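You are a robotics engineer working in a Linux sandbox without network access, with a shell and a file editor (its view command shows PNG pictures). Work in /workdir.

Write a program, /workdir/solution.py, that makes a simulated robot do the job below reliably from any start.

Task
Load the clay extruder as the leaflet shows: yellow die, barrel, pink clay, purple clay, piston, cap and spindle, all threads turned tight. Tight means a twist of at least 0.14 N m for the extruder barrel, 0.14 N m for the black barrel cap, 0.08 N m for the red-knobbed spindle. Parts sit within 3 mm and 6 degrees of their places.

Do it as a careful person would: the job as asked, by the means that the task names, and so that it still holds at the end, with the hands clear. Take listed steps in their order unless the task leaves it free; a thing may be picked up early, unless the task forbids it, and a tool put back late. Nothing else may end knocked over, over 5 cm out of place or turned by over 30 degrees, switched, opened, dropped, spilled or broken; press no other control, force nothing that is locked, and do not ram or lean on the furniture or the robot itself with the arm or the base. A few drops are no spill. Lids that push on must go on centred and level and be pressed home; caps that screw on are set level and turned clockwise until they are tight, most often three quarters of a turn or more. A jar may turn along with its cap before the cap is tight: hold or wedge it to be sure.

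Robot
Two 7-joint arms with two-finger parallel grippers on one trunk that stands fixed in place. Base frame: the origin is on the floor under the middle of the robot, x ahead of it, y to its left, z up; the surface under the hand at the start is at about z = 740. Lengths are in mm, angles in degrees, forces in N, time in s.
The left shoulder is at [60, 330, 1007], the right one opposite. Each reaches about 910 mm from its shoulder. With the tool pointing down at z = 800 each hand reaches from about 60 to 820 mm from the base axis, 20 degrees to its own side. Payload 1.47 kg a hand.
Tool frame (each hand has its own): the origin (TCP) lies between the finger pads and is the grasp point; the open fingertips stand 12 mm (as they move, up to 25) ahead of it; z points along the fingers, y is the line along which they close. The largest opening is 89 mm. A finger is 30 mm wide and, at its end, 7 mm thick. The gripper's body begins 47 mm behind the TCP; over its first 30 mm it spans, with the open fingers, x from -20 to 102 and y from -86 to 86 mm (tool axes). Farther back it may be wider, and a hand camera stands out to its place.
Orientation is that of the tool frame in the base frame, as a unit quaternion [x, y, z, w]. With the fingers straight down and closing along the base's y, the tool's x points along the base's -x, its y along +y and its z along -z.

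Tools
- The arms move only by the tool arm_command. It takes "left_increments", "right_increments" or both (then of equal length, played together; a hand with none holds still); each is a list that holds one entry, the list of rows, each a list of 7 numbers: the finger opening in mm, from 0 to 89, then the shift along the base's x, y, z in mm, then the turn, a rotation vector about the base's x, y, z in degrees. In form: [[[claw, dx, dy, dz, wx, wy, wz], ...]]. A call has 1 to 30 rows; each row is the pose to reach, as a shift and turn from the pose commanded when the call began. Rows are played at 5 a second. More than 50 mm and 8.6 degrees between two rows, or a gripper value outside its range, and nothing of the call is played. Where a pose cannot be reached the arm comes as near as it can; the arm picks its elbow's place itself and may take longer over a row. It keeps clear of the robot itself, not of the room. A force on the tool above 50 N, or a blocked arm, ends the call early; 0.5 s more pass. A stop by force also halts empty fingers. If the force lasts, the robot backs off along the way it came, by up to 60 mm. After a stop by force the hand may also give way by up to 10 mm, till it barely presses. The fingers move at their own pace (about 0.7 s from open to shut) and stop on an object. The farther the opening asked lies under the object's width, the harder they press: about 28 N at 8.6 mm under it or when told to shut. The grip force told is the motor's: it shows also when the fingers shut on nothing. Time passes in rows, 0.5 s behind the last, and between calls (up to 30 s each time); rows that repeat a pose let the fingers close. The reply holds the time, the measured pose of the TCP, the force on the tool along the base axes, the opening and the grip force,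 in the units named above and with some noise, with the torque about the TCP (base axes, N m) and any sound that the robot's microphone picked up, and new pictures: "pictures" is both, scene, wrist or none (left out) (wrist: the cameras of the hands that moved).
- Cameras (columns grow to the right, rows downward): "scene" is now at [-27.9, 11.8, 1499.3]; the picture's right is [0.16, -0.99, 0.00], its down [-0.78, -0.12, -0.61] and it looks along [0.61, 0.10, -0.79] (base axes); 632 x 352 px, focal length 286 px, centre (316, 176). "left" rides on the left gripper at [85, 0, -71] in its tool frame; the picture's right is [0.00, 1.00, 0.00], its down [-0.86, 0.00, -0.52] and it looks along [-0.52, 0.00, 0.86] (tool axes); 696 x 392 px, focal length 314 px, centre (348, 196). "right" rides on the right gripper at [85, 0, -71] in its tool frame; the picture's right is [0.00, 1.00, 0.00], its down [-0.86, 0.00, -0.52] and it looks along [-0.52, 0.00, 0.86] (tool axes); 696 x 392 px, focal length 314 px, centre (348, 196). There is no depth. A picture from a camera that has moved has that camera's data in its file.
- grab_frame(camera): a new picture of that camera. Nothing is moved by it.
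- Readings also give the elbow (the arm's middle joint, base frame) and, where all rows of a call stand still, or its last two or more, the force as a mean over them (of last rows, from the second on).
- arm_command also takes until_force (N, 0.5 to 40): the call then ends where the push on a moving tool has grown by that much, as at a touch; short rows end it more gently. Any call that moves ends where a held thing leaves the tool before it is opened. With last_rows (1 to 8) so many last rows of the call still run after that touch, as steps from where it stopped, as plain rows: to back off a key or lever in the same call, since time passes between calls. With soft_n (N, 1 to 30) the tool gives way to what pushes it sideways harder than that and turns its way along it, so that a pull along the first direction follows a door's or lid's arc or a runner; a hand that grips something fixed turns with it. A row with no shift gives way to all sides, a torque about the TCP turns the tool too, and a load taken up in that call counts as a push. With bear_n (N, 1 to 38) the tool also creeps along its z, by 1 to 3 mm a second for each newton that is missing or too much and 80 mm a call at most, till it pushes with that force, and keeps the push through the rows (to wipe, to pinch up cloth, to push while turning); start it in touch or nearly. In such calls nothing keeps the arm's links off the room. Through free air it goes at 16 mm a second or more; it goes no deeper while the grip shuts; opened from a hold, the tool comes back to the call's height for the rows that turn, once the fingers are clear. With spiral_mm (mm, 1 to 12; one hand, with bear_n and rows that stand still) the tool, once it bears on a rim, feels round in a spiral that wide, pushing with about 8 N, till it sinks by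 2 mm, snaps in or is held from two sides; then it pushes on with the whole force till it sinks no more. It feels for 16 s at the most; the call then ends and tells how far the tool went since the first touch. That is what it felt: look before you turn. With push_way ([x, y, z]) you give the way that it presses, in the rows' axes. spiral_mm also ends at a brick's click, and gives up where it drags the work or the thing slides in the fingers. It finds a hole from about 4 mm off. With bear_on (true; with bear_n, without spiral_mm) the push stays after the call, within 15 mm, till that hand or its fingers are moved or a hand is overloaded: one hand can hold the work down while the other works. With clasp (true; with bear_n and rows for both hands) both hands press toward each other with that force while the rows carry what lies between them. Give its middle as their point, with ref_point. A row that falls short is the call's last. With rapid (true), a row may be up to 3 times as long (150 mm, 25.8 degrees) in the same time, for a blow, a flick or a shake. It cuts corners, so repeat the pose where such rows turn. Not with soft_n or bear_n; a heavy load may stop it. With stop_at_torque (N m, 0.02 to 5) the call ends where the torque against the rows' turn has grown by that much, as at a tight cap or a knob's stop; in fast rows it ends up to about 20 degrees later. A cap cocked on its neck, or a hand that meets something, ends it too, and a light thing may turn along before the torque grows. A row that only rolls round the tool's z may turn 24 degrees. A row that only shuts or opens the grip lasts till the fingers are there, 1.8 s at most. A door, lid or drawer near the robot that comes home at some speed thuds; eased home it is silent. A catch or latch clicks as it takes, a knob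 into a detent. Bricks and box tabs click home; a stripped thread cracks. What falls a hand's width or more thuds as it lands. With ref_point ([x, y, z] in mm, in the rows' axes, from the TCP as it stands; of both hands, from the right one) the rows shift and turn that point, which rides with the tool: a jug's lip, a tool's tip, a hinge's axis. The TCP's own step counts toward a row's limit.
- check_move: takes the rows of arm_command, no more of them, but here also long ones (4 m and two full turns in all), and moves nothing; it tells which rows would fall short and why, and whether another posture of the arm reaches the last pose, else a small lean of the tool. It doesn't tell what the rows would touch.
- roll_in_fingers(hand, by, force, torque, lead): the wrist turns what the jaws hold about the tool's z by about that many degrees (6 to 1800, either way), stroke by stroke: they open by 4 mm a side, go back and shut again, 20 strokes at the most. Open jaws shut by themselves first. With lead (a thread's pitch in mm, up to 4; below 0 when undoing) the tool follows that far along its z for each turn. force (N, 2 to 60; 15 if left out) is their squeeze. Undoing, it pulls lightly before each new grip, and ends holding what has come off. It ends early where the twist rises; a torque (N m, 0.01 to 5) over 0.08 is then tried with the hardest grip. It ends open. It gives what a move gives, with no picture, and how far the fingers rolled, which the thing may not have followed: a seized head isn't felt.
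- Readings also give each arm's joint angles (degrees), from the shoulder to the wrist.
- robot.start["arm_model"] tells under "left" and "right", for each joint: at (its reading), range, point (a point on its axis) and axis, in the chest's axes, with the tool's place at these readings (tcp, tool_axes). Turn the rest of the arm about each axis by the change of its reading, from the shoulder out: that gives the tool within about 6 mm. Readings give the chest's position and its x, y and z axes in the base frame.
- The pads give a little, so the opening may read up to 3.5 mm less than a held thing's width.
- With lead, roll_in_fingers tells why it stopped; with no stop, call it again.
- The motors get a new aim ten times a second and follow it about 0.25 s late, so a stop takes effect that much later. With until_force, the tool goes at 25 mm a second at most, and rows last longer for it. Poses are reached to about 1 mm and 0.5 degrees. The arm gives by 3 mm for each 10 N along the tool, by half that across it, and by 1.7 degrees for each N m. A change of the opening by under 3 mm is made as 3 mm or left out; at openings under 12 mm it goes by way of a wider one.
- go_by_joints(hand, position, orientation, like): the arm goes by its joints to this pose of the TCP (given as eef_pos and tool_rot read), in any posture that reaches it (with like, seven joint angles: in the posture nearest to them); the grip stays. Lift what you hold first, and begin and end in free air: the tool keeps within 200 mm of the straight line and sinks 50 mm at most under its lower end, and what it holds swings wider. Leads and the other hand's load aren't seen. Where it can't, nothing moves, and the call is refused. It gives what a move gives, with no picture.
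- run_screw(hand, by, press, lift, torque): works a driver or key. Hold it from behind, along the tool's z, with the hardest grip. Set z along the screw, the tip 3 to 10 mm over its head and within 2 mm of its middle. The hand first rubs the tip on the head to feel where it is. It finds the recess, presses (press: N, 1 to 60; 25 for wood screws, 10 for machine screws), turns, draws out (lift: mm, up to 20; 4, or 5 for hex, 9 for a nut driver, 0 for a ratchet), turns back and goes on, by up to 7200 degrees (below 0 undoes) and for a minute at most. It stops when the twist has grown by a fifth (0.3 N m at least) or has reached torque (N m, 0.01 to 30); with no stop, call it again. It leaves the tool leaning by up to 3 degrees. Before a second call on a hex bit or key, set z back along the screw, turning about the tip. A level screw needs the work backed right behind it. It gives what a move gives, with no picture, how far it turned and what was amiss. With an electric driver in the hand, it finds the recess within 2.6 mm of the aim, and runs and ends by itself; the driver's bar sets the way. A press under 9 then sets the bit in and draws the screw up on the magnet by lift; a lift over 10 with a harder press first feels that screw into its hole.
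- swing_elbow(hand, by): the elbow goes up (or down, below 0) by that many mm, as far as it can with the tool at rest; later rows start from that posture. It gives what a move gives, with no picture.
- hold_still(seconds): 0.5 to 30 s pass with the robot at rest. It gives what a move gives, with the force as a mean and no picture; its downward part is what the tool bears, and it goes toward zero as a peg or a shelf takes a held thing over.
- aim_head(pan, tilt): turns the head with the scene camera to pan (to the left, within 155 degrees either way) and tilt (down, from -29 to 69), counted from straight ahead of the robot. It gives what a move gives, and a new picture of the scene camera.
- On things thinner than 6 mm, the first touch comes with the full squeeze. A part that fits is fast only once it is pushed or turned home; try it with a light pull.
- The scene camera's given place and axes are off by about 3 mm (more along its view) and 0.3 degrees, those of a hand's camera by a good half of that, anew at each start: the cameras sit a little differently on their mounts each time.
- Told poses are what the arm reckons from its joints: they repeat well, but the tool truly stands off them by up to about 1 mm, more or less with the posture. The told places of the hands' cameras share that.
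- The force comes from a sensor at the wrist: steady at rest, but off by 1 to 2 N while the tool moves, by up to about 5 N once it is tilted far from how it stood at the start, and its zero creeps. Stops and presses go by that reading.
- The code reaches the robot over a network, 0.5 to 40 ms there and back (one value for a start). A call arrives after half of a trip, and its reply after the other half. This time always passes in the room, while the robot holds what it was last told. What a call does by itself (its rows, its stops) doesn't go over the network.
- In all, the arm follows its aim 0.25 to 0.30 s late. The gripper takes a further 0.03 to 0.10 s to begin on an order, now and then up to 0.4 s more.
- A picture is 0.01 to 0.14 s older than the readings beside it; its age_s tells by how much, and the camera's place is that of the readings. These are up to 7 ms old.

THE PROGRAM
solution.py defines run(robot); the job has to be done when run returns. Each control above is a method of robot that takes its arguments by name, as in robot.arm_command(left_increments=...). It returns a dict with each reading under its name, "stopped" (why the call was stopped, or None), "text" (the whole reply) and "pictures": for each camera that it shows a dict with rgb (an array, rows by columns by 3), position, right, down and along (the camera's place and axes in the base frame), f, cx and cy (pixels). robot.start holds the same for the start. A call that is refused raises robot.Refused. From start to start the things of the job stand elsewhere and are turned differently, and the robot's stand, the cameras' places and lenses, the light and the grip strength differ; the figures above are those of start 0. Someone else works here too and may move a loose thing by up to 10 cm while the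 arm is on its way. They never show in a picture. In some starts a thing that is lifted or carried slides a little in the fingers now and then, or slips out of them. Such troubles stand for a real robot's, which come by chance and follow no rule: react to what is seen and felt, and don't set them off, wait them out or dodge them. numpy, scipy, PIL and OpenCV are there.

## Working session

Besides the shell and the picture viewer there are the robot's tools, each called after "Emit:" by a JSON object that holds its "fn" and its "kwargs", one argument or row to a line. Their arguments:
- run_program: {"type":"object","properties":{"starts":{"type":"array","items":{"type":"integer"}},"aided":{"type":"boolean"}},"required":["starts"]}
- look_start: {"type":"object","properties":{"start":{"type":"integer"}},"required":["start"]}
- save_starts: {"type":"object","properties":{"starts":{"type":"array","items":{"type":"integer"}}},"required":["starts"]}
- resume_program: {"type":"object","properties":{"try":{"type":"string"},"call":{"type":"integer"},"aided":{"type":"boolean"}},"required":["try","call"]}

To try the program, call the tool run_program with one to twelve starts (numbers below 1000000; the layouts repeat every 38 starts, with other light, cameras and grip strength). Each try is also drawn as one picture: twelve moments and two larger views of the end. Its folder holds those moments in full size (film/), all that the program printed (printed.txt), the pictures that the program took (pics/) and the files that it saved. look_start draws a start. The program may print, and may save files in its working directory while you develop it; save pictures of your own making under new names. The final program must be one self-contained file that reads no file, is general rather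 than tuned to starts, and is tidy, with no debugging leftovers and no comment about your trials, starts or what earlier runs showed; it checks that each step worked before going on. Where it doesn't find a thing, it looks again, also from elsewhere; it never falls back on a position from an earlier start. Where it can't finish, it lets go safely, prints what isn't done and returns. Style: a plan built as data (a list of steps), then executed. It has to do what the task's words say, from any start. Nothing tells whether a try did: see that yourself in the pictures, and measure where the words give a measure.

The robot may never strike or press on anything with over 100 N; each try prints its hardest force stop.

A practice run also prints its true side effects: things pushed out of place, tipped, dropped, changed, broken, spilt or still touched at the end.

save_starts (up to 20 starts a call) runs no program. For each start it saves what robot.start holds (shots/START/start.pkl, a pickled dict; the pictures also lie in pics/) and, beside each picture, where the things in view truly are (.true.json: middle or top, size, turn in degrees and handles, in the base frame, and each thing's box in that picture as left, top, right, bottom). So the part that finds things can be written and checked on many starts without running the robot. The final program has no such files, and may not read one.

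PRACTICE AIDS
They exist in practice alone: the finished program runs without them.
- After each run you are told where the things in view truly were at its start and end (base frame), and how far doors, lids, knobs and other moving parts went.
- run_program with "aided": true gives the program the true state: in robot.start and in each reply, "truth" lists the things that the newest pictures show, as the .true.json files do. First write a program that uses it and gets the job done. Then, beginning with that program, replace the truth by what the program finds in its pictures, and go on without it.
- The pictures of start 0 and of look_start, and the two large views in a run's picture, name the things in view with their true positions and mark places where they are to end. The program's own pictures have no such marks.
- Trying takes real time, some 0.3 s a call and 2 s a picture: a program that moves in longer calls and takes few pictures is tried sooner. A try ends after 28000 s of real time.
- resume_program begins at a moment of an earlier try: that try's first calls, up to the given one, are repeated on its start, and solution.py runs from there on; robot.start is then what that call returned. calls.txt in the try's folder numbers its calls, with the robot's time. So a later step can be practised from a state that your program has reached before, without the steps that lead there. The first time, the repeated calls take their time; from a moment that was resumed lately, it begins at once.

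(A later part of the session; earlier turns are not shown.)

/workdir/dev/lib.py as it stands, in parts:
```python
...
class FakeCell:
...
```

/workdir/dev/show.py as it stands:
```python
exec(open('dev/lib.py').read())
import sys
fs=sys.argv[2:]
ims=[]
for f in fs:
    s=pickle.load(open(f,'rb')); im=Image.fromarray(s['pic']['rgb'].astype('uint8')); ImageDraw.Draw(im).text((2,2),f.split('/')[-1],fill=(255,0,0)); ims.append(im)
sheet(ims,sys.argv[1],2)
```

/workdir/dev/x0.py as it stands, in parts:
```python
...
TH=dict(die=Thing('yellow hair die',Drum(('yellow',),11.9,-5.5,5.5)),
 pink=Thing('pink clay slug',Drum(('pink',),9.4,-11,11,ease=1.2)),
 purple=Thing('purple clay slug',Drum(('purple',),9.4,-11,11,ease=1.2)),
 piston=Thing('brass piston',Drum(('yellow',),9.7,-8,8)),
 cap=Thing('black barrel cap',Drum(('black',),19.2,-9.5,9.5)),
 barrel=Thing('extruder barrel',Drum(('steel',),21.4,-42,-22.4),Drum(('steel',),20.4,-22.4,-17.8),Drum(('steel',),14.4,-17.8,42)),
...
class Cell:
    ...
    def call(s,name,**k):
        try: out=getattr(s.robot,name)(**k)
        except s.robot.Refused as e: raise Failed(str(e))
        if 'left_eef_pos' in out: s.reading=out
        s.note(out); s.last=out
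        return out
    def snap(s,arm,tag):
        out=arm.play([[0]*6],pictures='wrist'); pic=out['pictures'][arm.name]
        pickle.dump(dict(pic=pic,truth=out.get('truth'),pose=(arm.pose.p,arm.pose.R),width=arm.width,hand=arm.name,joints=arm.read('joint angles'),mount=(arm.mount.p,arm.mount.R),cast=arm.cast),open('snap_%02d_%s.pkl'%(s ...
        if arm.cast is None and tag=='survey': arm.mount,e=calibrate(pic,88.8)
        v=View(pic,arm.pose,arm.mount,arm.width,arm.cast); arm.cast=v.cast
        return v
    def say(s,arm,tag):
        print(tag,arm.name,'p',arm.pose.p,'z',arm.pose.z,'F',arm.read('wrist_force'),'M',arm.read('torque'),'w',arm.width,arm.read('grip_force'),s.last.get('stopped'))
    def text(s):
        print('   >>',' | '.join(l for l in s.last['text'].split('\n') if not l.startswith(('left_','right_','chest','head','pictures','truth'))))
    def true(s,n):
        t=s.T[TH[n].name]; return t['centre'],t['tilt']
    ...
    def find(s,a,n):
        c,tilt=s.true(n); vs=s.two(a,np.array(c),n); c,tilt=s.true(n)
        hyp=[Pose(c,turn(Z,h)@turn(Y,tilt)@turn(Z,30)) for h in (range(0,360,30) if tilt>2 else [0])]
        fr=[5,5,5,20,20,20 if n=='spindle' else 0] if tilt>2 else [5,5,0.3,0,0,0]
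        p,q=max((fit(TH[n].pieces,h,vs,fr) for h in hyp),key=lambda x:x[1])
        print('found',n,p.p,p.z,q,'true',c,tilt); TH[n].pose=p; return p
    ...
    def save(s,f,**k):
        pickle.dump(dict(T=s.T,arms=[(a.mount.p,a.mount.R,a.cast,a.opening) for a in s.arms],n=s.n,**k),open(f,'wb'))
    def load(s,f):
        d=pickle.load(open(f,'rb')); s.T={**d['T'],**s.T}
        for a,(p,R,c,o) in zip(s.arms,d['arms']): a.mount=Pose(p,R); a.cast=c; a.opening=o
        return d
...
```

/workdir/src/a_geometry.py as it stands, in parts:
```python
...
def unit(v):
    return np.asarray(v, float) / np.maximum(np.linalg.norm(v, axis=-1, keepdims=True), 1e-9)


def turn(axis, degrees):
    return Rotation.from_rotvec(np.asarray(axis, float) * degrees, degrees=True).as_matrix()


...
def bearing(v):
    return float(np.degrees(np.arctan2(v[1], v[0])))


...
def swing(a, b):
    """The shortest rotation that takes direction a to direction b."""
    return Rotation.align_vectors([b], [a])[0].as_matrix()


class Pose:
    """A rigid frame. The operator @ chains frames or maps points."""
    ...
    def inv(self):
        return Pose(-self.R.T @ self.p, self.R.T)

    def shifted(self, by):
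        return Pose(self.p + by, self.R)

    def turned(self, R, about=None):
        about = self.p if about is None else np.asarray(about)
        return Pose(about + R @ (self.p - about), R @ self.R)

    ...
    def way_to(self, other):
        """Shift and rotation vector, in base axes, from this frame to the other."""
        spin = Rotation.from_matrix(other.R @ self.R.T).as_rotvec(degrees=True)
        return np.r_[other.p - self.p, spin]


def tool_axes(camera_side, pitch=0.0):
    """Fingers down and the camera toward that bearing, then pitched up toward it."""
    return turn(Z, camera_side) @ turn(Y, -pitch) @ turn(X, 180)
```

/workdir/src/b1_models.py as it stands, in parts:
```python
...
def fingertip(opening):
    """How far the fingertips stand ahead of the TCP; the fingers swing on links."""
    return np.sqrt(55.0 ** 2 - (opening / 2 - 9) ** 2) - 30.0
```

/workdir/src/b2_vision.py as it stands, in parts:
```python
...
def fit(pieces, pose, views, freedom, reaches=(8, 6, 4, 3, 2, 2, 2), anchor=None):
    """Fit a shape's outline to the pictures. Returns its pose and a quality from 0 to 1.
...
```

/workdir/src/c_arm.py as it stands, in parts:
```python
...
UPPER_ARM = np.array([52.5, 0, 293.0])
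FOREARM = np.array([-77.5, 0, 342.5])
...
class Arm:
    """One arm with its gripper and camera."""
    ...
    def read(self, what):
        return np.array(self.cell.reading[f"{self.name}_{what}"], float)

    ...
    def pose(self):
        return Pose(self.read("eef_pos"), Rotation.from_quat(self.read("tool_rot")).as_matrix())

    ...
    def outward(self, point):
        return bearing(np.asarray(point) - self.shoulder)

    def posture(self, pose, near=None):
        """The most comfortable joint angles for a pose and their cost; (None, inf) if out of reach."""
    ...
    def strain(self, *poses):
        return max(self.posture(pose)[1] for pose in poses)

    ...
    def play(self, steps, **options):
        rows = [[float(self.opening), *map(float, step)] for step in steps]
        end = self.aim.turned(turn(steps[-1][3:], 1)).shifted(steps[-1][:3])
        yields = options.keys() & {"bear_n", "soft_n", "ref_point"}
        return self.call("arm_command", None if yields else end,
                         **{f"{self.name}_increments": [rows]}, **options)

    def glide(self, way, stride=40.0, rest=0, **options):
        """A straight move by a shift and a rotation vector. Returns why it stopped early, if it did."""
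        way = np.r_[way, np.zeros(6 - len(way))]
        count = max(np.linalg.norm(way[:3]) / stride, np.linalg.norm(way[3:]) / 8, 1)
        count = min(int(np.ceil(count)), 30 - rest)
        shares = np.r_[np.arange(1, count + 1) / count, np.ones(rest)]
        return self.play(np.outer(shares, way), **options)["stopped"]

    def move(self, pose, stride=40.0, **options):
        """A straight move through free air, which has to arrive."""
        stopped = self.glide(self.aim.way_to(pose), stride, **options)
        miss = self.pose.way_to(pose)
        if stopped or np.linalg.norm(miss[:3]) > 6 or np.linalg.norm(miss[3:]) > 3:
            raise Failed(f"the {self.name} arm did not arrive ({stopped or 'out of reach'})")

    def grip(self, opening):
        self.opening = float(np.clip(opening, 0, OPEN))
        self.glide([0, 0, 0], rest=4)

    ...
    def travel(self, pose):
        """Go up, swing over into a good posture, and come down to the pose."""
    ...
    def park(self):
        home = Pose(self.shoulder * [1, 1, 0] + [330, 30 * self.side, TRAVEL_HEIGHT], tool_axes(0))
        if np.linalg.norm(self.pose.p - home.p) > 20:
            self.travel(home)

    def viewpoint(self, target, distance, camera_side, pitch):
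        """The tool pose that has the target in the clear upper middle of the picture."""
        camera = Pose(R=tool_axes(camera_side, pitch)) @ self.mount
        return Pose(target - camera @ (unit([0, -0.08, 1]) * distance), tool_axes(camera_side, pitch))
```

Emit:
{"fn": "resume_program", "kwargs": {
  "try": "021_start37",
  "call": 301,
  "aided": true
}}

```text
start 37: the program ran to its end; ended at 646 s after 64 calls; force stops 0; side effects: none; picture: runs/022_start37/film.png
truly, at the start (base frame, mm): yellow hair die middle [575.0, 216.0, 754.0], turned 58.0 degrees; pink clay slug middle [527.0, 6.0, 760.0], turned 91.0 degrees; purple clay slug middle [498.0, 168.0, 760.0], turned -104.0 degrees; brass piston middle [462.0, -154.0, 757.0], turned -100.0 degrees; extruder barrel middle [715.0, -67.0, 768.0], turned 112.0 degrees; black barrel cap middle [467.0, 286.0, 758.0], turned 116.0 degrees; red-knobbed spindle middle [627.0, -169.0, 760.0], turned -37.0 degrees; extruder stand middle [581.0, 100.0, 783.0], turned -90.0 degrees; brown work board middle [595.0, 100.0, 759.0], turned -90.0 degrees
truly, at the end (base frame, mm): brass piston middle [573.0, 102.0, 877.0], turned -33.0 degrees; extruder barrel middle [573.0, 102.0, 847.0], turned 173.0 degrees; black barrel cap middle [573.0, 102.0, 888.0], turned -164.0 degrees; red-knobbed spindle middle [627.0, -169.0, 760.0], turned -37.0 degrees; extruder stand middle [579.0, 102.0, 783.0], turned -92.0 degrees; brown work board middle [595.0, 100.0, 759.0], turned -90.0 degrees; extruder leaflet middle [886.0, 74.0, 873.0], turned -89.0 degrees; green rope die middle [640.0, 255.0, 754.0], turned -90.0 degrees; red ribbon die middle [695.0, 285.0, 754.0], turned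 -90.0 degrees
found cap [466.76 285.56 758.45] [ 0. -0.  1.] 0.8594507088035046 true [467.0, 286.0, 758.0] 0
down left p [573.2 101.7 911.7] z [ 0.  0. -1.] F [ 2.1 -0.5  0.1] M [-0.05  0.08 -0.01] w 37.1 26.7 stopped in row 8 (left hand): the force on the tool changed by as much as was asked; the commanded pose now lies on the row's line, as far along as the tool got
bottom 884.9255775383816
([573.0, 102.0, 894.0], 0)
turn left p [573.5 102.7 910.7] z [ 0. -0. -1.] F [1.  0.7 5.3] M [-0.04  0.04  0.03] w 37.1 27.5 None
bottom 883.9256731428018
roll left p [573.3 102.5 906.2] z [-0.01 -0.   -1.  ] F [0.  0.2 0. ] M [-0.03 -0.01  0.  ] w 56.2 0.0 the twist at the wrist rose to the torque asked for
   >> time: 620.6 | fingers rolled: 871.0 | strokes: 8 | stopped: the twist at the wrist rose to the torque asked for
{'name': 'black barrel cap', 'centre': [573.0, 102.0, 888.0], 'size': [38.0, 38.0, 19.0], 'yaw': -164.0, 'tilt': 0, 'foot_top_z': [879.0, 898.0]} {'name': 'extruder stand', 'centre': [579.0, 102.0, 783.0], 'size': [124.0, 112.0, 68.0], 'yaw': -92.0, 'tilt': 0, 'foot_top_z': [749.0, 817.0]}
found spindle [ 627.44 -168.23  760.84] [-0.97  0.03  0.24] 0.6327043510718551 true [627.0, -169.0, 760.0] 77
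29.76231792241757 [-0.24  0.01 -0.97] 752.1141061695455 759.3521112310765
```

```bash
cd /workdir; tail -1 runs/022_start37/calls.txt; cat > dev/e13.py <<'E'
def run(robot):
    c=Cell(robot); S=c.load('/workdir/runs/022_start37/state.pkl'); A,B=c.R,c.L
    b=Pose(*S['b']); m=S['m']; sp=TH['spindle'].pieces
    x=-b.z; y=unit(np.cross(-Z,x)); R=np.c_[x,y,np.cross(x,y)]
    g=Pose(b@[0,0,-6],R); g=g.shifted(-g.z*(fingertip(7)-4.5))
    A.travel(g.shifted(-g.z*60)); A.grip(30); c.snap(A,'hover')
    A.move(g.shifted(-g.z*8)); A.glide(A.aim.way_to(g),stride=2,until_force=3); c.say(A,'at'); A.grip(0); c.say(A,'grip'); c.snap(A,'grip')
    held=A.pose.inv()@b
    A.glide([0,0,40]); v=c.snap(A,'held'); c.say(A,'lift')
    p,q=fit(sp,A.pose@held,[v],[3,1,3,5,5,10]); h2=A.pose.inv()@p; print(held.p,held.z,h2.p,h2.z,q)
    H=min((Pose([430,0,980],swing(h2.z,Z))@Pose(-h2.p) for _ in [0]),key=A.strain)
    H=min((H.turned(turn(Z,k),[430,0,980]) for k in range(0,360,10)),key=lambda h:A.strain(h)+abs(bearing(h.z)-80)/2)
    A.travel(H); c.say(A,'H'); v=c.snap(A,'H'); b=A.pose@h2; print(b.p,b.z,c.true('spindle'))
    g=min((Pose(b@[0,0,19+fingertip(30)],tool_axes(bearing(H.z)+k)) for k in (90,-90)),key=B.strain)
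    B.travel(g.shifted([0,0,70])); B.grip(54); v=c.snap(B,'over')
    p,q=fit(sp[:1],b,[v],[4,4,1,0,0,30]); print('B sees',p.p,p.z,q,'corner',bearing(p.x)%60,'closing',bearing(g.y)%60)
    g=Pose(p@[0,0,19+fingertip(30)],g.R)
    B.move(g,stride=15); c.say(B,'at'); c.snap(B,'at')
    B.grip(0); c.say(B,'grip'); c.say(A,'grip'); c.snap(B,'grip')
    A.grip(40); A.glide(-A.pose.z*100); c.say(B,'alone'); vb=c.snap(B,'alone'); va=c.snap(A,'alone')
    for vs in ([vb],[va],[va,vb]):
        p2,q=fit(sp,p,vs,[3,3,3,5,5,20]); h=B.pose.inv()@p2; print('in B',h.p,h.z,q)
    print(c.true('spindle'),p2.p); h=B.pose.inv()@p
    A.grip(89); A.park()
    tip=h@[0,0,-34]; R=tool_axes(B.outward(m)+90); top=np.r_[m[:2],897.5]
    g=Pose(top+[0,0,8]-R@tip,R); B.travel(g.shifted([0,0,20])); B.move(g,rest=1); c.snap(B,'over'); print(c.true('spindle'),B.pose@h.p)
    B.glide([0,0,-24],stride=2,until_force=2); c.say(B,'down'); print('tip',(B.pose@tip)); c.snap(B,'down'); print(c.true('spindle'))
    c.save('state.pkl',m=m,tip=tip)
    B.play([[0,0,0,0,0,-15*i] for i in range(1,13)],bear_n=4,stop_at_torque=0.1,ref_point=list(B.pose.R@tip)); c.say(B,'turn'); print('tip',(B.pose@tip))
    B.call('roll_in_fingers',hand='left',by=1800,force=20,torque=0.12,lead=1.5); c.say(B,'roll'); c.text()
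    B.opening=B.width; c.snap(B,'rolled'); B.glide([0,0,40]); c.snap(B,'rolled'); print(c.T['red-knobbed spindle'],c.T['extruder stand'])
E
./mk dev/x0.py dev/e13.py
```

```text
365 645.9 s arm_command
612 solution.py
```

Emit:
{"fn": "resume_program", "kwargs": {
  "try": "022_start37",
  "call": 365,
  "aided": true
}}

```text
start 37: the program crashed; ended at 660 s after 9 calls; force stops 0; side effects: extruder board is still touched; picture: runs/023_start37/film.png
truly, at the start (base frame, mm): yellow hair die middle [575.0, 216.0, 754.0], turned 58.0 degrees; pink clay slug middle [527.0, 6.0, 760.0], turned 91.0 degrees; purple clay slug middle [498.0, 168.0, 760.0], turned -104.0 degrees; brass piston middle [462.0, -154.0, 757.0], turned -100.0 degrees; extruder barrel middle [715.0, -67.0, 768.0], turned 112.0 degrees; black barrel cap middle [467.0, 286.0, 758.0], turned 116.0 degrees; red-knobbed spindle middle [627.0, -169.0, 760.0], turned -37.0 degrees; extruder stand middle [581.0, 100.0, 783.0], turned -90.0 degrees; brown work board middle [595.0, 100.0, 759.0], turned -90.0 degrees
truly, at the end (base frame, mm): extruder barrel middle [573.0, 102.0, 847.0], turned 173.0 degrees; black barrel cap middle [573.0, 102.0, 888.0], turned -170.0 degrees; red-knobbed spindle middle [627.0, -169.0, 760.0], turned -37.0 degrees; brown work board middle [595.0, 100.0, 759.0], turned -90.0 degrees; extruder stand middle [579.0, 102.0, 783.0], turned -92.0 degrees; extruder leaflet middle [886.0, 74.0, 873.0], turned -89.0 degrees; green rope die middle [640.0, 255.0, 754.0], turned -90.0 degrees; red ribbon die middle [695.0, 285.0, 754.0], turned -90.0 degrees
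Traceback (most recent call last):
  File "solution.py", line 588, in run
    A.move(g.shifted(-g.z*8)); A.glide(A.aim.way_to(g),stride=2,until_force=3); c.say(A,'at'); A.grip(0); c.say(A,'grip'); c.snap(A,'grip')
    ~~~~~~^^^^^^^^^^^^^^^^^^^
  File "solution.py", line 448, in move
    raise Failed(f"the {self.name} arm did not arrive ({stopped or 'out of reach'})")
<run_path>.Failed: the right arm did not arrive (out of reach)
```

```bash
cd /workdir; sed -i 's/g=Pose(b@\[0,0,-6\],R)/g=Pose(b@[0,0,2],R)/; s/A.grip(30); c.snap/A.grip(20); c.snap/' dev/e13.py; ./mk dev/x0.py dev/e13.py; python dev/show.py v/a.png runs/023_start37/snap_00*.pkl runs/022_start37/snap_1[01]*.pkl
```

```text
612 solution.py
```

View /workdir/v/a.png

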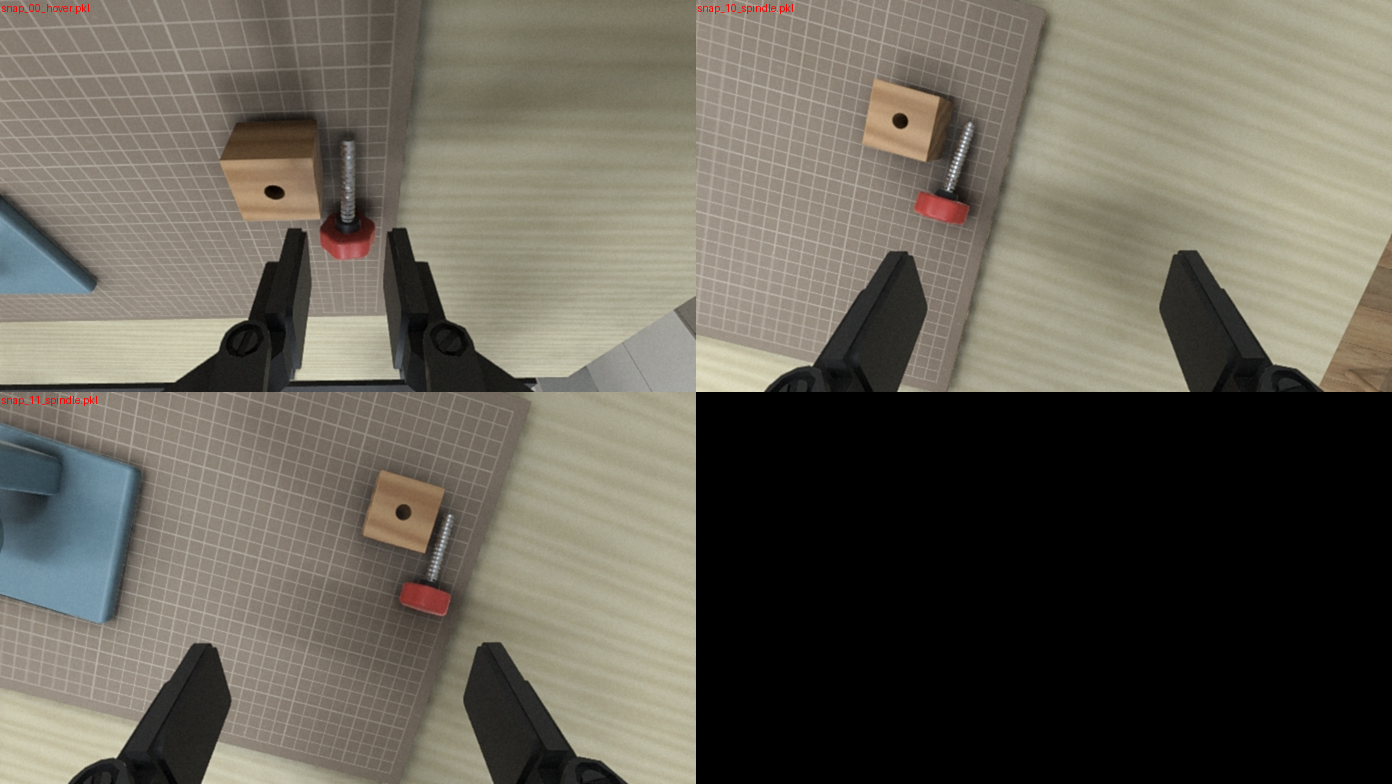

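```bash
cd /workdir; python - <<'E'
s=open('dev/e13.py').read()
s=s.replace("    x=-b.z; y=unit","""    k=b@[0,0,27]; g=Pose([k[0]-6,k[1],753+fingertip(32)],tool_axes(bearing(-b.z)))
    A.travel(g.shifted([0,0,60])); A.grip(50); A.move(g); A.grip(0); c.say(A,'knob'); A.glide([0,0,40]); A.glide([-80,60,0]); A.glide([0,0,-44],until_force=2); c.say(A,'laid'); A.grip(50); A.glide([0,0,50]); c.snap(A,'laid'); A.grip(89)
    b=c.find(A,'spindle')
    x=-b.z; y=unit""").replace("b@[0,0,2],R","b@[0,0,-4],R")
open('dev/e13.py','w').write(s)
E
./mk dev/x0.py dev/e13.py
```

```text
615 solution.py
```

Emit:
{"fn": "resume_program", "kwargs": {
  "try": "022_start37",
  "call": 365,
  "aided": true
}}

```text
start 37: the program ran to its end; ended at 765 s after 76 calls; force stops 0; side effects: none; picture: runs/024_start37/film.png
truly, at the start (base frame, mm): yellow hair die middle [575.0, 216.0, 754.0], turned 58.0 degrees; pink clay slug middle [527.0, 6.0, 760.0], turned 91.0 degrees; purple clay slug middle [498.0, 168.0, 760.0], turned -104.0 degrees; brass piston middle [462.0, -154.0, 757.0], turned -100.0 degrees; extruder barrel middle [715.0, -67.0, 768.0], turned 112.0 degrees; black barrel cap middle [467.0, 286.0, 758.0], turned 116.0 degrees; red-knobbed spindle middle [627.0, -169.0, 760.0], turned -37.0 degrees; extruder stand middle [581.0, 100.0, 783.0], turned -90.0 degrees; brown work board middle [595.0, 100.0, 759.0], turned -90.0 degrees
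truly, at the end (base frame, mm): brass piston middle [574.0, 102.0, 877.0], turned -33.0 degrees; extruder barrel middle [573.0, 102.0, 847.0], turned 173.0 degrees; black barrel cap middle [573.0, 102.0, 888.0], turned -170.0 degrees; red-knobbed spindle middle [423.0, 159.0, 756.0], turned 73.0 degrees; extruder stand middle [579.0, 102.0, 783.0], turned -92.0 degrees; brown work board middle [595.0, 100.0, 759.0], turned -90.0 degrees; green rope die middle [640.0, 255.0, 754.0], turned -90.0 degrees; red ribbon die middle [695.0, 285.0, 754.0], turned -90.0 degrees; extruder leaflet middle [886.0, 74.0, 873.0], turned -89.0 degrees
indle [ 547.67 -108.96  760.39] [-0.97  0.05  0.24] 0.6378175198971647 true [547.0, -109.0, 760.0] 77
at right p [ 556.4 -109.7  778.8] z [-0.23  0.01 -0.97] F [ 0.4 -0.1  0.7] M [0.01 0.04 0.01] w 19.5 0.1 None
grip right p [ 556.4 -109.8  778.9] z [-0.23  0.01 -0.97] F [ 0.4 -0.4  0.9] M [0.   0.03 0.02] w 7.4 28.1 None
lift right p [ 556.3 -109.5  819.3] z [-0.23  0.01 -0.97] F [0.4 0.2 0. ] M [-0.02  0.03  0.01] w 7.4 27.5 None
[-4.18 -0.46 20.04] [-1. -0. -0.] [-2.87 -0.94 21.58] [-0.99 -0.03  0.15] 0.5645633203920215
H right p [426.5 -20.5 974.1] z [0.15 0.98 0.14] F [1.  0.8 0.1] M [-0.03  0.    0.14] w 7.4 27.9 None
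[430.42  -0.03 980.15] [0. 0. 1.] ([429.0, -2.0, 981.0], 8)
B sees [428.11  -5.35 981.96] [0. 0. 1.] 0.6833247175781265 corner 41.42758476565379 closing 21.528613537491495
at left p [ 428.4   -4.8 1025.8] z [ 0.  0. -1.] F [0.1 0.6 0.5] M [-0.1  -0.01 -0.01] w 53.8 0.0 None
grip left p [ 428.3   -4.6 1025.6] z [ 0.  0. -1.] F [0.2 0.4 0.5] M [-0.11  0.03 -0.01] w 33.5 27.5 None
grip right p [426.4 -20.5 974.2] z [0.15 0.98 0.14] F [1.5 1.3 0.1] M [-0.06 -0.02  0.2 ] w 7.4 27.9 None
alone left p [ 428.3   -4.6 1025.4] z [ 0.  0. -1.] F [0.2 0.7 0.2] M [-0.1   0.01 -0.01] w 33.5 27.9 None
in B [-0.79 -1.5  43.33] [ 0.05  0.05 -1.  ] 0.5041771679337399
in B [ 0.5  -1.   43.89] [-0.03 -0.01 -1.  ] 0.7310243288994007
in B [ 0.51 -0.46 43.57] [-0.02 -0.01 -1.  ] 0.5224626867168433
([429.0, -2.0, 981.0], 8) [428.78  -5.14 981.53]
([571.0, 106.0, 940.0], 7) [572.67 102.52 939.46]
down left p [572.8 102.4 974.6] z [-0.  0. -1.] F [0.6 0.6 0.7] M [-0.1   0.05  0.  ] w 33.1 28.1 stopped in row 6 (left hand): the force on the tool changed by as much as was asked; the commanded pose now lies on the row's line, as far along as the tool got
tip [572.65 102.41 897.46]
([571.0, 106.0, 932.0], 7)
turn left p [572.6 102.3 974.4] z [ 0.01  0.   -1.  ] F [0.3 1.2 2.3] M [ 0.01 -0.04  0.  ] w 32.8 27.6 None
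tip [573.18 102.75 897.26]
roll left p [574.  100.3 971. ] z [-0.   -0.01 -1.  ] F [-0.1  0.7  0.3] M [-0.1  -0.03  0.  ] w 0.0 21.1 the grip shut on nothing
   >> time: 762.8 | heard: thud, thud | fingers rolled: 60.0 | strokes: 1 | stopped: the grip shut on nothing
{'name': 'red-knobbed spindle', 'centre': [423.0, 159.0, 756.0], 'size': [34.0, 34.0, 68.0], 'yaw': 73.0, 'tilt': 67, 'foot_top_z': [724.0, 788.0]} {'name': 'extruder stand', 'centre': [579.0, 102.0, 783.0], 'size': [124.0, 112.0, 68.0], 'yaw': -92.0, 'tilt': 0, 'foot_top_z': [749.0, 817.0]}
```

```bash
cd /workdir; ls runs/024_start37/snap* | xargs -n1 basename | tr '\n' ' '; python dev/show.py v/a.png runs/024_start37/snap_0[1578]*.pkl runs/024_start37/snap_1[01234]*.pkl  runs/022_start37/snap_08*.pkl
```

```text
snap_00_laid.pkl snap_01_spindle.pkl snap_02_spindle.pkl snap_03_hover.pkl snap_04_grip.pkl snap_05_held.pkl snap_06_H.pkl snap_07_over.pkl snap_08_at.pkl snap_09_grip.pkl snap_10_alone.pkl snap_11_alone.pkl snap_12_over.pkl snap_13_down.pkl snap_14_rolled.pkl snap_15_rolled.pkl 
```

View /workdir/v/a.png

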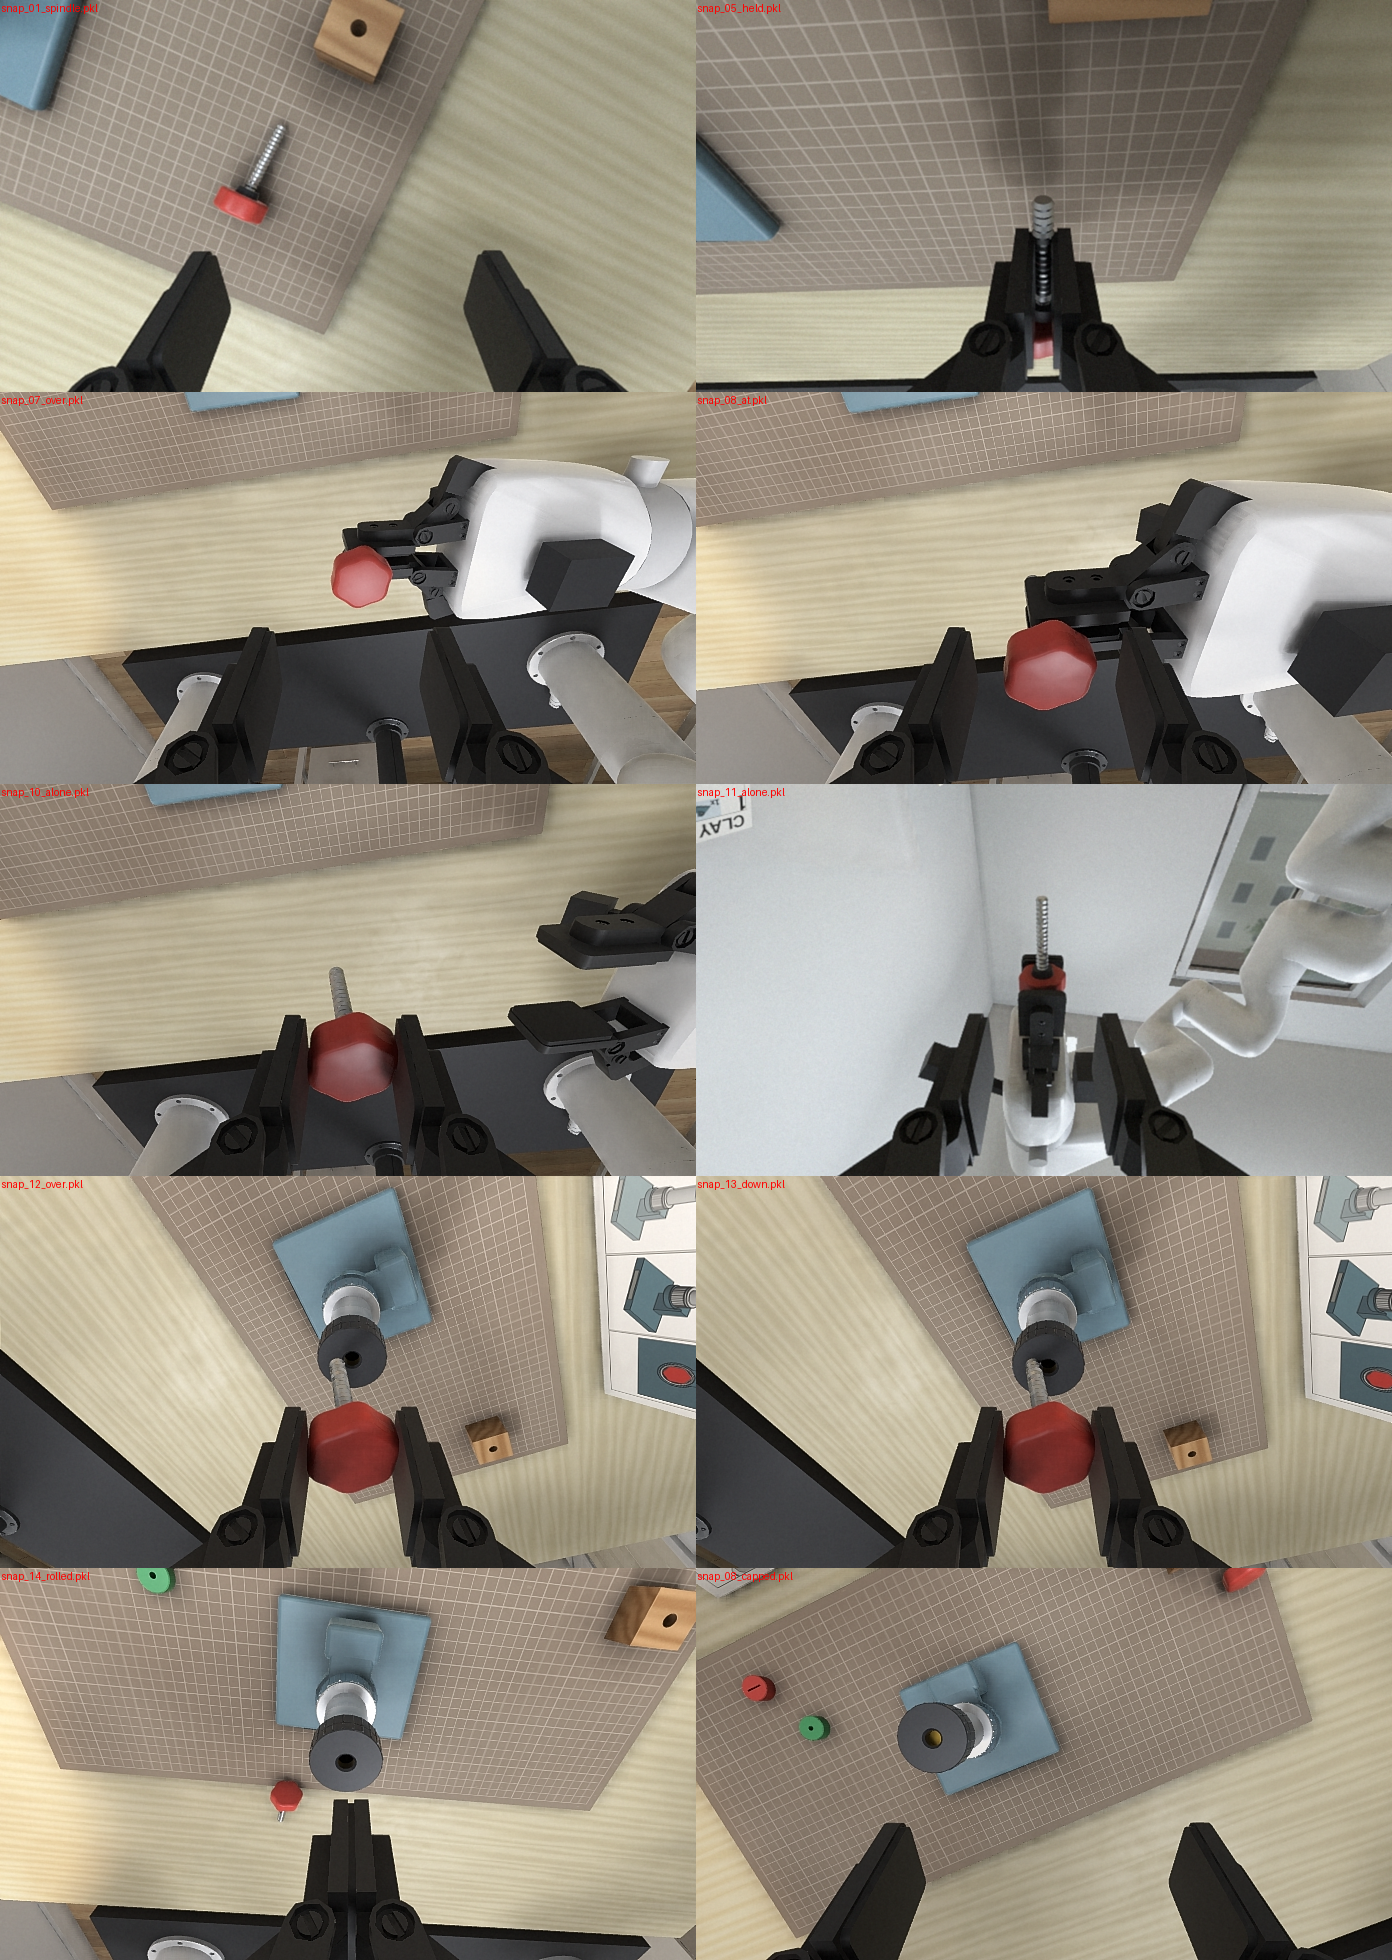

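```bash
cd /workdir
sed -n '395,408p' runs/024_start37/calls.txt; ls runs/024_start37/pics | head -20; cat > dev/t.py <<'E'
exec(open('dev/lib.py').read())
c=FakeCell(37); L=Arm(c,'left'); R=Arm(c,'right')
for P in ([573,102,930],[573,102,860],[625,-100,860],[625,150,860]):
 for flip in (0,180):
  print(P,flip)
  for h in range(-15,136,15):
    p=Pose(P,tool_axes(h,90)@turn(Z,flip)); j,cst=R.posture(p)
    if j is None: continue
    q=j*R.signs; up=turn(Z,q[0])@turn(Y,q[1])@turn(Z,q[2]); w=R.shoulder+up@UPPER_ARM+up@turn(Y,q[3])@FOREARM
    print('   ',h,int(cst),j.round(),w.round(),end='\n' if P[2]>900 or P[0]<600 else '\n')
E
python dev/t.py | head -44
```

```text
395 686.5 s arm_command
396 688.6 s arm_command
397 689.4 s arm_command
398 690.6 s arm_command
399 692.2 s arm_command
400 694.0 s arm_command
401 694.8 s arm_command
402 695.7 s arm_command
403 696.5 s arm_command
404 698.1 s arm_command
405 699.4 s arm_command
406 700.9 s go_by_joints
407 702.2 s go_by_joints
408 704.0 s go_by_joints
419_right.json
419_right.png
434_right.json
434_right.png
441_right.json
441_right.png
443_right.json
443_right.png
452_right.json
452_right.png
456_right.json
456_right.png
458_right.json
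458_right.png
466_right.json
466_right.png
470_left.json
470_left.png
472_left.json
472_left.png
[573, 102, 930] 0
    -15 33 [ 68.  42. -11.  97. -97.  75. 140.] [322. 119. 988.]
    0 35 [  26.   39.   35.  111. -130.   84.  140.] [326.  53. 988.]
    15 44 [ 76.  56. -26. 107.  50. -61.   0.] [335.  38. 854.]
    30 51 [ 86.  64. -50. 117.  23. -62.  36.] [382. -60. 869.]
    45 56 [ 25.  50.  15. 115. -11. -72.  -8.] [391. -65. 855.]
    60 42 [  0.  58.  34. 112. -40. -60. -12.] [ 436. -104.  856.]
    75 36 [  62.   39.  -41.  115.  138.   83. -140.] [ 462. -124.  988.]
    90 33 [  35.   40.  -16.  102.  114.   84. -140.] [ 524. -145.  988.]
    105 42 [  -4.   53.   33.   86.   72.   70. -132.] [ 582. -151.  981.]
    120 49 [  15.   62.    5.   62.   79.   98. -124.] [ 642. -143.  972.]
[573, 102, 930] 180
    -15 33 [ 68.  42. -11.  97. -97.  75. -40.] [322. 119. 988.]
    0 28 [  55.   34.    1.  109. -119.   71.  -32.] [326.  62. 994.]
    15 27 [  56.   29.   -6.  117. -138.   61.  -20.] [ 341.   13. 1001.]
    30 51 [  88.   67.  -53.  118.   23.  -61. -140.] [384. -64. 872.]
    45 59 [  3.  59.  43. 117. -14. -69. 148.] [370. -44. 866.]
    60 37 [ -2.  34.  37. 117. 142.  51.   4.] [ 445. -109. 1006.]
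    75 27 [ 24.  32.   2. 113. 125.  66.  28.] [ 475. -127.  997.]
    90 32 [  7.  40.  19. 101.  99.  68.  36.] [ 528. -145.  991.]
    105 42 [-4. 53. 33. 86. 72. 70. 48.] [ 582. -151.  981.]
    120 49 [15. 62.  5. 62. 79. 98. 56.] [ 642. -143.  972.]
[573, 102, 860] 0
    -15 47 [  38.   55.   28.   95. -119.   97.  140.] [322. 119. 918.]
    0 49 [  21.   53.   41.  109. -140.   94.  140.] [326.  53. 918.]
    15 56 [ 79.  70. -31. 101.  54. -60.   8.] [337.  28. 785.]
    30 67 [ 89.  82. -55. 112.  31. -60.  48.] [388. -70. 809.]
    45 77 [ 16.  65.  26. 109. -16. -75. -20.] [380. -54. 789.]
    60 57 [ -2.  72.  37. 106. -45. -60. -20.] [427. -99. 789.]
    75 53 [  58.   49.  -37.  112.  143.   88. -144.] [ 466. -125.  921.]
    90 48 [  49.   54.  -35.  100.  127.   97. -140.] [ 524. -145.  918.]
    105 51 [  -4.   63.   35.   83.   68.   68. -136.] [ 586. -150.  915.]
    120 62 [   4.   74.   30.   57.   57.   87. -124.] [ 642. -143.  902.]
[573, 102, 860] 180
    -15 41 [  55.   51.    7.   93. -106.   85.  -36.] [323. 123. 921.]
    0 36 [  64.   44.   -9.  106. -116.   69.  -24.] [326.  71. 929.]
    15 35 [  52.   38.   -1.  115. -140.   68.  -16.] [340.  18. 933.]
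    30 67 [  89.   82.  -55.  112.   31.  -60. -132.] [388. -70. 809.]
    45 77 [  9.  68.  35. 110. -19. -73. 152.] [373. -47. 793.]
    60 42 [  3.  43.  30. 115. 141.  57.   0.] [ 450. -112.  936.]
    75 35 [ 29.  41.  -4. 110. 128.  73.  24.] [ 479. -128.  929.]
    90 38 [ 21.  48.   1.  98. 108.  78.  32.] [ 533. -145.  924.]
    105 51 [-4. 63. 35. 83. 68. 68. 44.] [ 586. -150.  915.]
    120 62 [ 4. 74. 30. 57. 57. 87. 56.] [ 642. -143.  902.]
```

```bash
cd /workdir; cat > dev/e14.py <<'E'
def run(robot):
    c=Cell(robot); S=c.load('/workdir/runs/022_start37/state.pkl'); A,B=c.R,c.L
    m=S['m']; A.opening=0; top=np.r_[m[:2],897.5]
    h=Pose([-4.2,0,20.0],swing(Z,-X)); tip=h@[0,0,-34]
    R=tool_axes(110,90)@turn(Z,180); g=Pose(top+[0,0,10]-R@tip,R)
    w=B.viewpoint(top+[0,0,25],190,-10,80); print(w.p,B.strain(w)); B.travel(w)
    A.travel(g.shifted([0,0,20])); A.move(g,rest=1); c.snap(A,'over'); c.snap(B,'over'); print(c.true('spindle'),A.pose@h.p)
    A.glide([0,0,-24],stride=2,until_force=2); c.say(A,'down'); print('tip',(A.pose@tip)); c.snap(B,'down'); print(c.true('spindle'))
    A.play([[0,0,0,0,0,-4*i] for i in range(1,11)],bear_n=3,push_way=[0,0,-1],ref_point=list(A.pose.R@tip)); c.say(A,'turn'); c.text(); print('tip',(A.pose@tip),A.read('joint angles'))
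    A.grip(24); c.snap(B,'free'); print(c.T['red-knobbed spindle']); A.glide(-A.pose.z*60); c.snap(B,'free'); print(c.T['red-knobbed spindle'],c.T['extruder stand'])
    A.grip(89); A.park()
    z=c.true('spindle')[0][2]
    g=Pose([*m[:2],z+21+fingertip(34)],tool_axes(B.outward(m))); B.travel(g.shifted([0,0,40])); B.grip(50); B.move(g)
    B.call('roll_in_fingers',hand='left',by=1800,force=20,torque=0.12,lead=2); c.say(B,'roll'); c.text()
    B.opening=B.width; c.snap(B,'rolled'); B.glide([0,0,40]); c.snap(B,'rolled'); print(c.T['red-knobbed spindle'],c.T['extruder stand'])
E
./mk dev/x0.py dev/e14.py
```

```text
596 solution.py
```

Emit:
{"fn": "resume_program", "kwargs": {
  "try": "024_start37",
  "call": 403,
  "aided": true
}}

```text
start 37: the program ran to its end; ended at 815 s after 40 calls; force stops 0; side effects: none; picture: runs/025_start37/film.png
truly, at the start (base frame, mm): yellow hair die middle [575.0, 216.0, 754.0], turned 58.0 degrees; pink clay slug middle [527.0, 6.0, 760.0], turned 91.0 degrees; purple clay slug middle [498.0, 168.0, 760.0], turned -104.0 degrees; brass piston middle [462.0, -154.0, 757.0], turned -100.0 degrees; extruder barrel middle [715.0, -67.0, 768.0], turned 112.0 degrees; black barrel cap middle [467.0, 286.0, 758.0], turned 116.0 degrees; red-knobbed spindle middle [627.0, -169.0, 760.0], turned -37.0 degrees; extruder stand middle [581.0, 100.0, 783.0], turned -90.0 degrees; brown work board middle [595.0, 100.0, 759.0], turned -90.0 degrees
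truly, at the end (base frame, mm): extruder barrel middle [573.0, 102.0, 847.0], turned 173.0 degrees; black barrel cap middle [573.0, 102.0, 888.0], turned -170.0 degrees; red-knobbed spindle middle [573.0, 102.0, 921.0], turned -101.0 degrees; extruder stand middle [579.0, 102.0, 783.0], turned -92.0 degrees; brown work board middle [595.0, 100.0, 759.0], turned -90.0 degrees; green rope die middle [640.0, 255.0, 754.0], turned -90.0 degrees; red ribbon die middle [695.0, 285.0, 754.0], turned -90.0 degrees; extruder leaflet middle [886.0, 74.0, 873.0], turned -89.0 degrees
[471.94 118.96 942.7 ] 47.45300835565428
([572.0, 102.0, 941.0], 1) [572.44 102.59 941.99]
down right p [580.1  83.7 926.8] z [-0.34  0.94  0.  ] F [1.7 0.9 1.3] M [-0.08 -0.02  0.16] w 7.4 28.2 stopped in row 7 (right hand): the force on the tool changed by as much as was asked; the commanded pose now lies on the row's line, as far along as the tool got
tip [573.28 102.5  897.  ]
([573.0, 102.0, 930.0], 0)
turn right p [566.4  83.4 926.3] z [0.34 0.94 0.  ] F [3.8 2.7 1.7] M [-0.04  0.01  0.08] w 7.4 28.2 None
   >> time: 722.5 | right joints allow a turn about the tool's z of: [160.0, -240.0]
tip [573.31 102.18 896.51] [ 22.9  28.5   3.4 118.4 130.3  66.   23.3]
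{'name': 'red-knobbed spindle', 'centre': [573.0, 102.0, 930.0], 'size': [34.0, 34.0, 68.0], 'yaw': -120.0, 'tilt': 0, 'foot_top_z': [896.0, 964.0]}
{'name': 'red-knobbed spindle', 'centre': [573.0, 102.0, 930.0], 'size': [34.0, 34.0, 68.0], 'yaw': -120.0, 'tilt': 0, 'foot_top_z': [896.0, 964.0]} {'name': 'extruder stand', 'centre': [579.0, 102.0, 783.0], 'size': [124.0, 112.0, 68.0], 'yaw': -92.0, 'tilt': 0, 'foot_top_z': [749.0, 817.0]}
roll left p [573.6 101.8 967.6] z [ 0.01  0.01 -1.  ] F [0.2 0.6 0.4] M [-0.07  0.02  0.  ] w 49.9 0.0 None
   >> time: 812.5 | fingers rolled: 1060.0 | strokes: 7
{'name': 'red-knobbed spindle', 'centre': [573.0, 102.0, 921.0], 'size': [34.0, 34.0, 68.0], 'yaw': -101.0, 'tilt': 0, 'foot_top_z': [887.0, 955.0]} {'name': 'extruder stand', 'centre': [579.0, 102.0, 783.0], 'size': [124.0, 112.0, 68.0], 'yaw': -92.0, 'tilt': 0, 'foot_top_z': [749.0, 817.0]}
```

```bash
cd /workdir; tail -4 runs/025_start37/calls.txt; python dev/show.py v/a.png runs/025_start37/snap_0[0-46]*.pkl; cat > dev/e15.py <<'E'
def run(robot):
    c=Cell(robot); S=c.load('/workdir/runs/022_start37/state.pkl'); A,B=c.R,c.L
    B.opening=50
    for k in range(2):
        B.call('roll_in_fingers',hand='left',by=1800,force=20,torque=0.12,lead=3); c.say(B,'roll'); c.text()
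        B.opening=B.width; c.snap(B,'rolled'); print(c.T['red-knobbed spindle'],c.T['extruder stand'],c.T['black barrel cap'])
    B.grip(0); c.say(B,'grip')
    for k in range(6):
        B.play([[0,0,0,0,0,-0.4]]*3); c.say(B,'twist')
    c.snap(B,'rolled'); print(c.T['red-knobbed spindle'],c.T['extruder stand'],c.T['black barrel cap'])
    B.play([[0,0,0,0,0,2.4]]*3); c.say(B,'back')
    for k in range(6):
        B.play([[0,0,1,0,0,0]]*3); c.say(B,'pull')
    B.play([[0,0,-6,0,0,0]]*3); B.grip(50)
E
./mk dev/x0.py dev/e15.py
```

```text
440 812.5 s roll_in_fingers
441 813.3 s arm_command
442 814.3 s arm_command
443 815.1 s arm_command
595 solution.py
```

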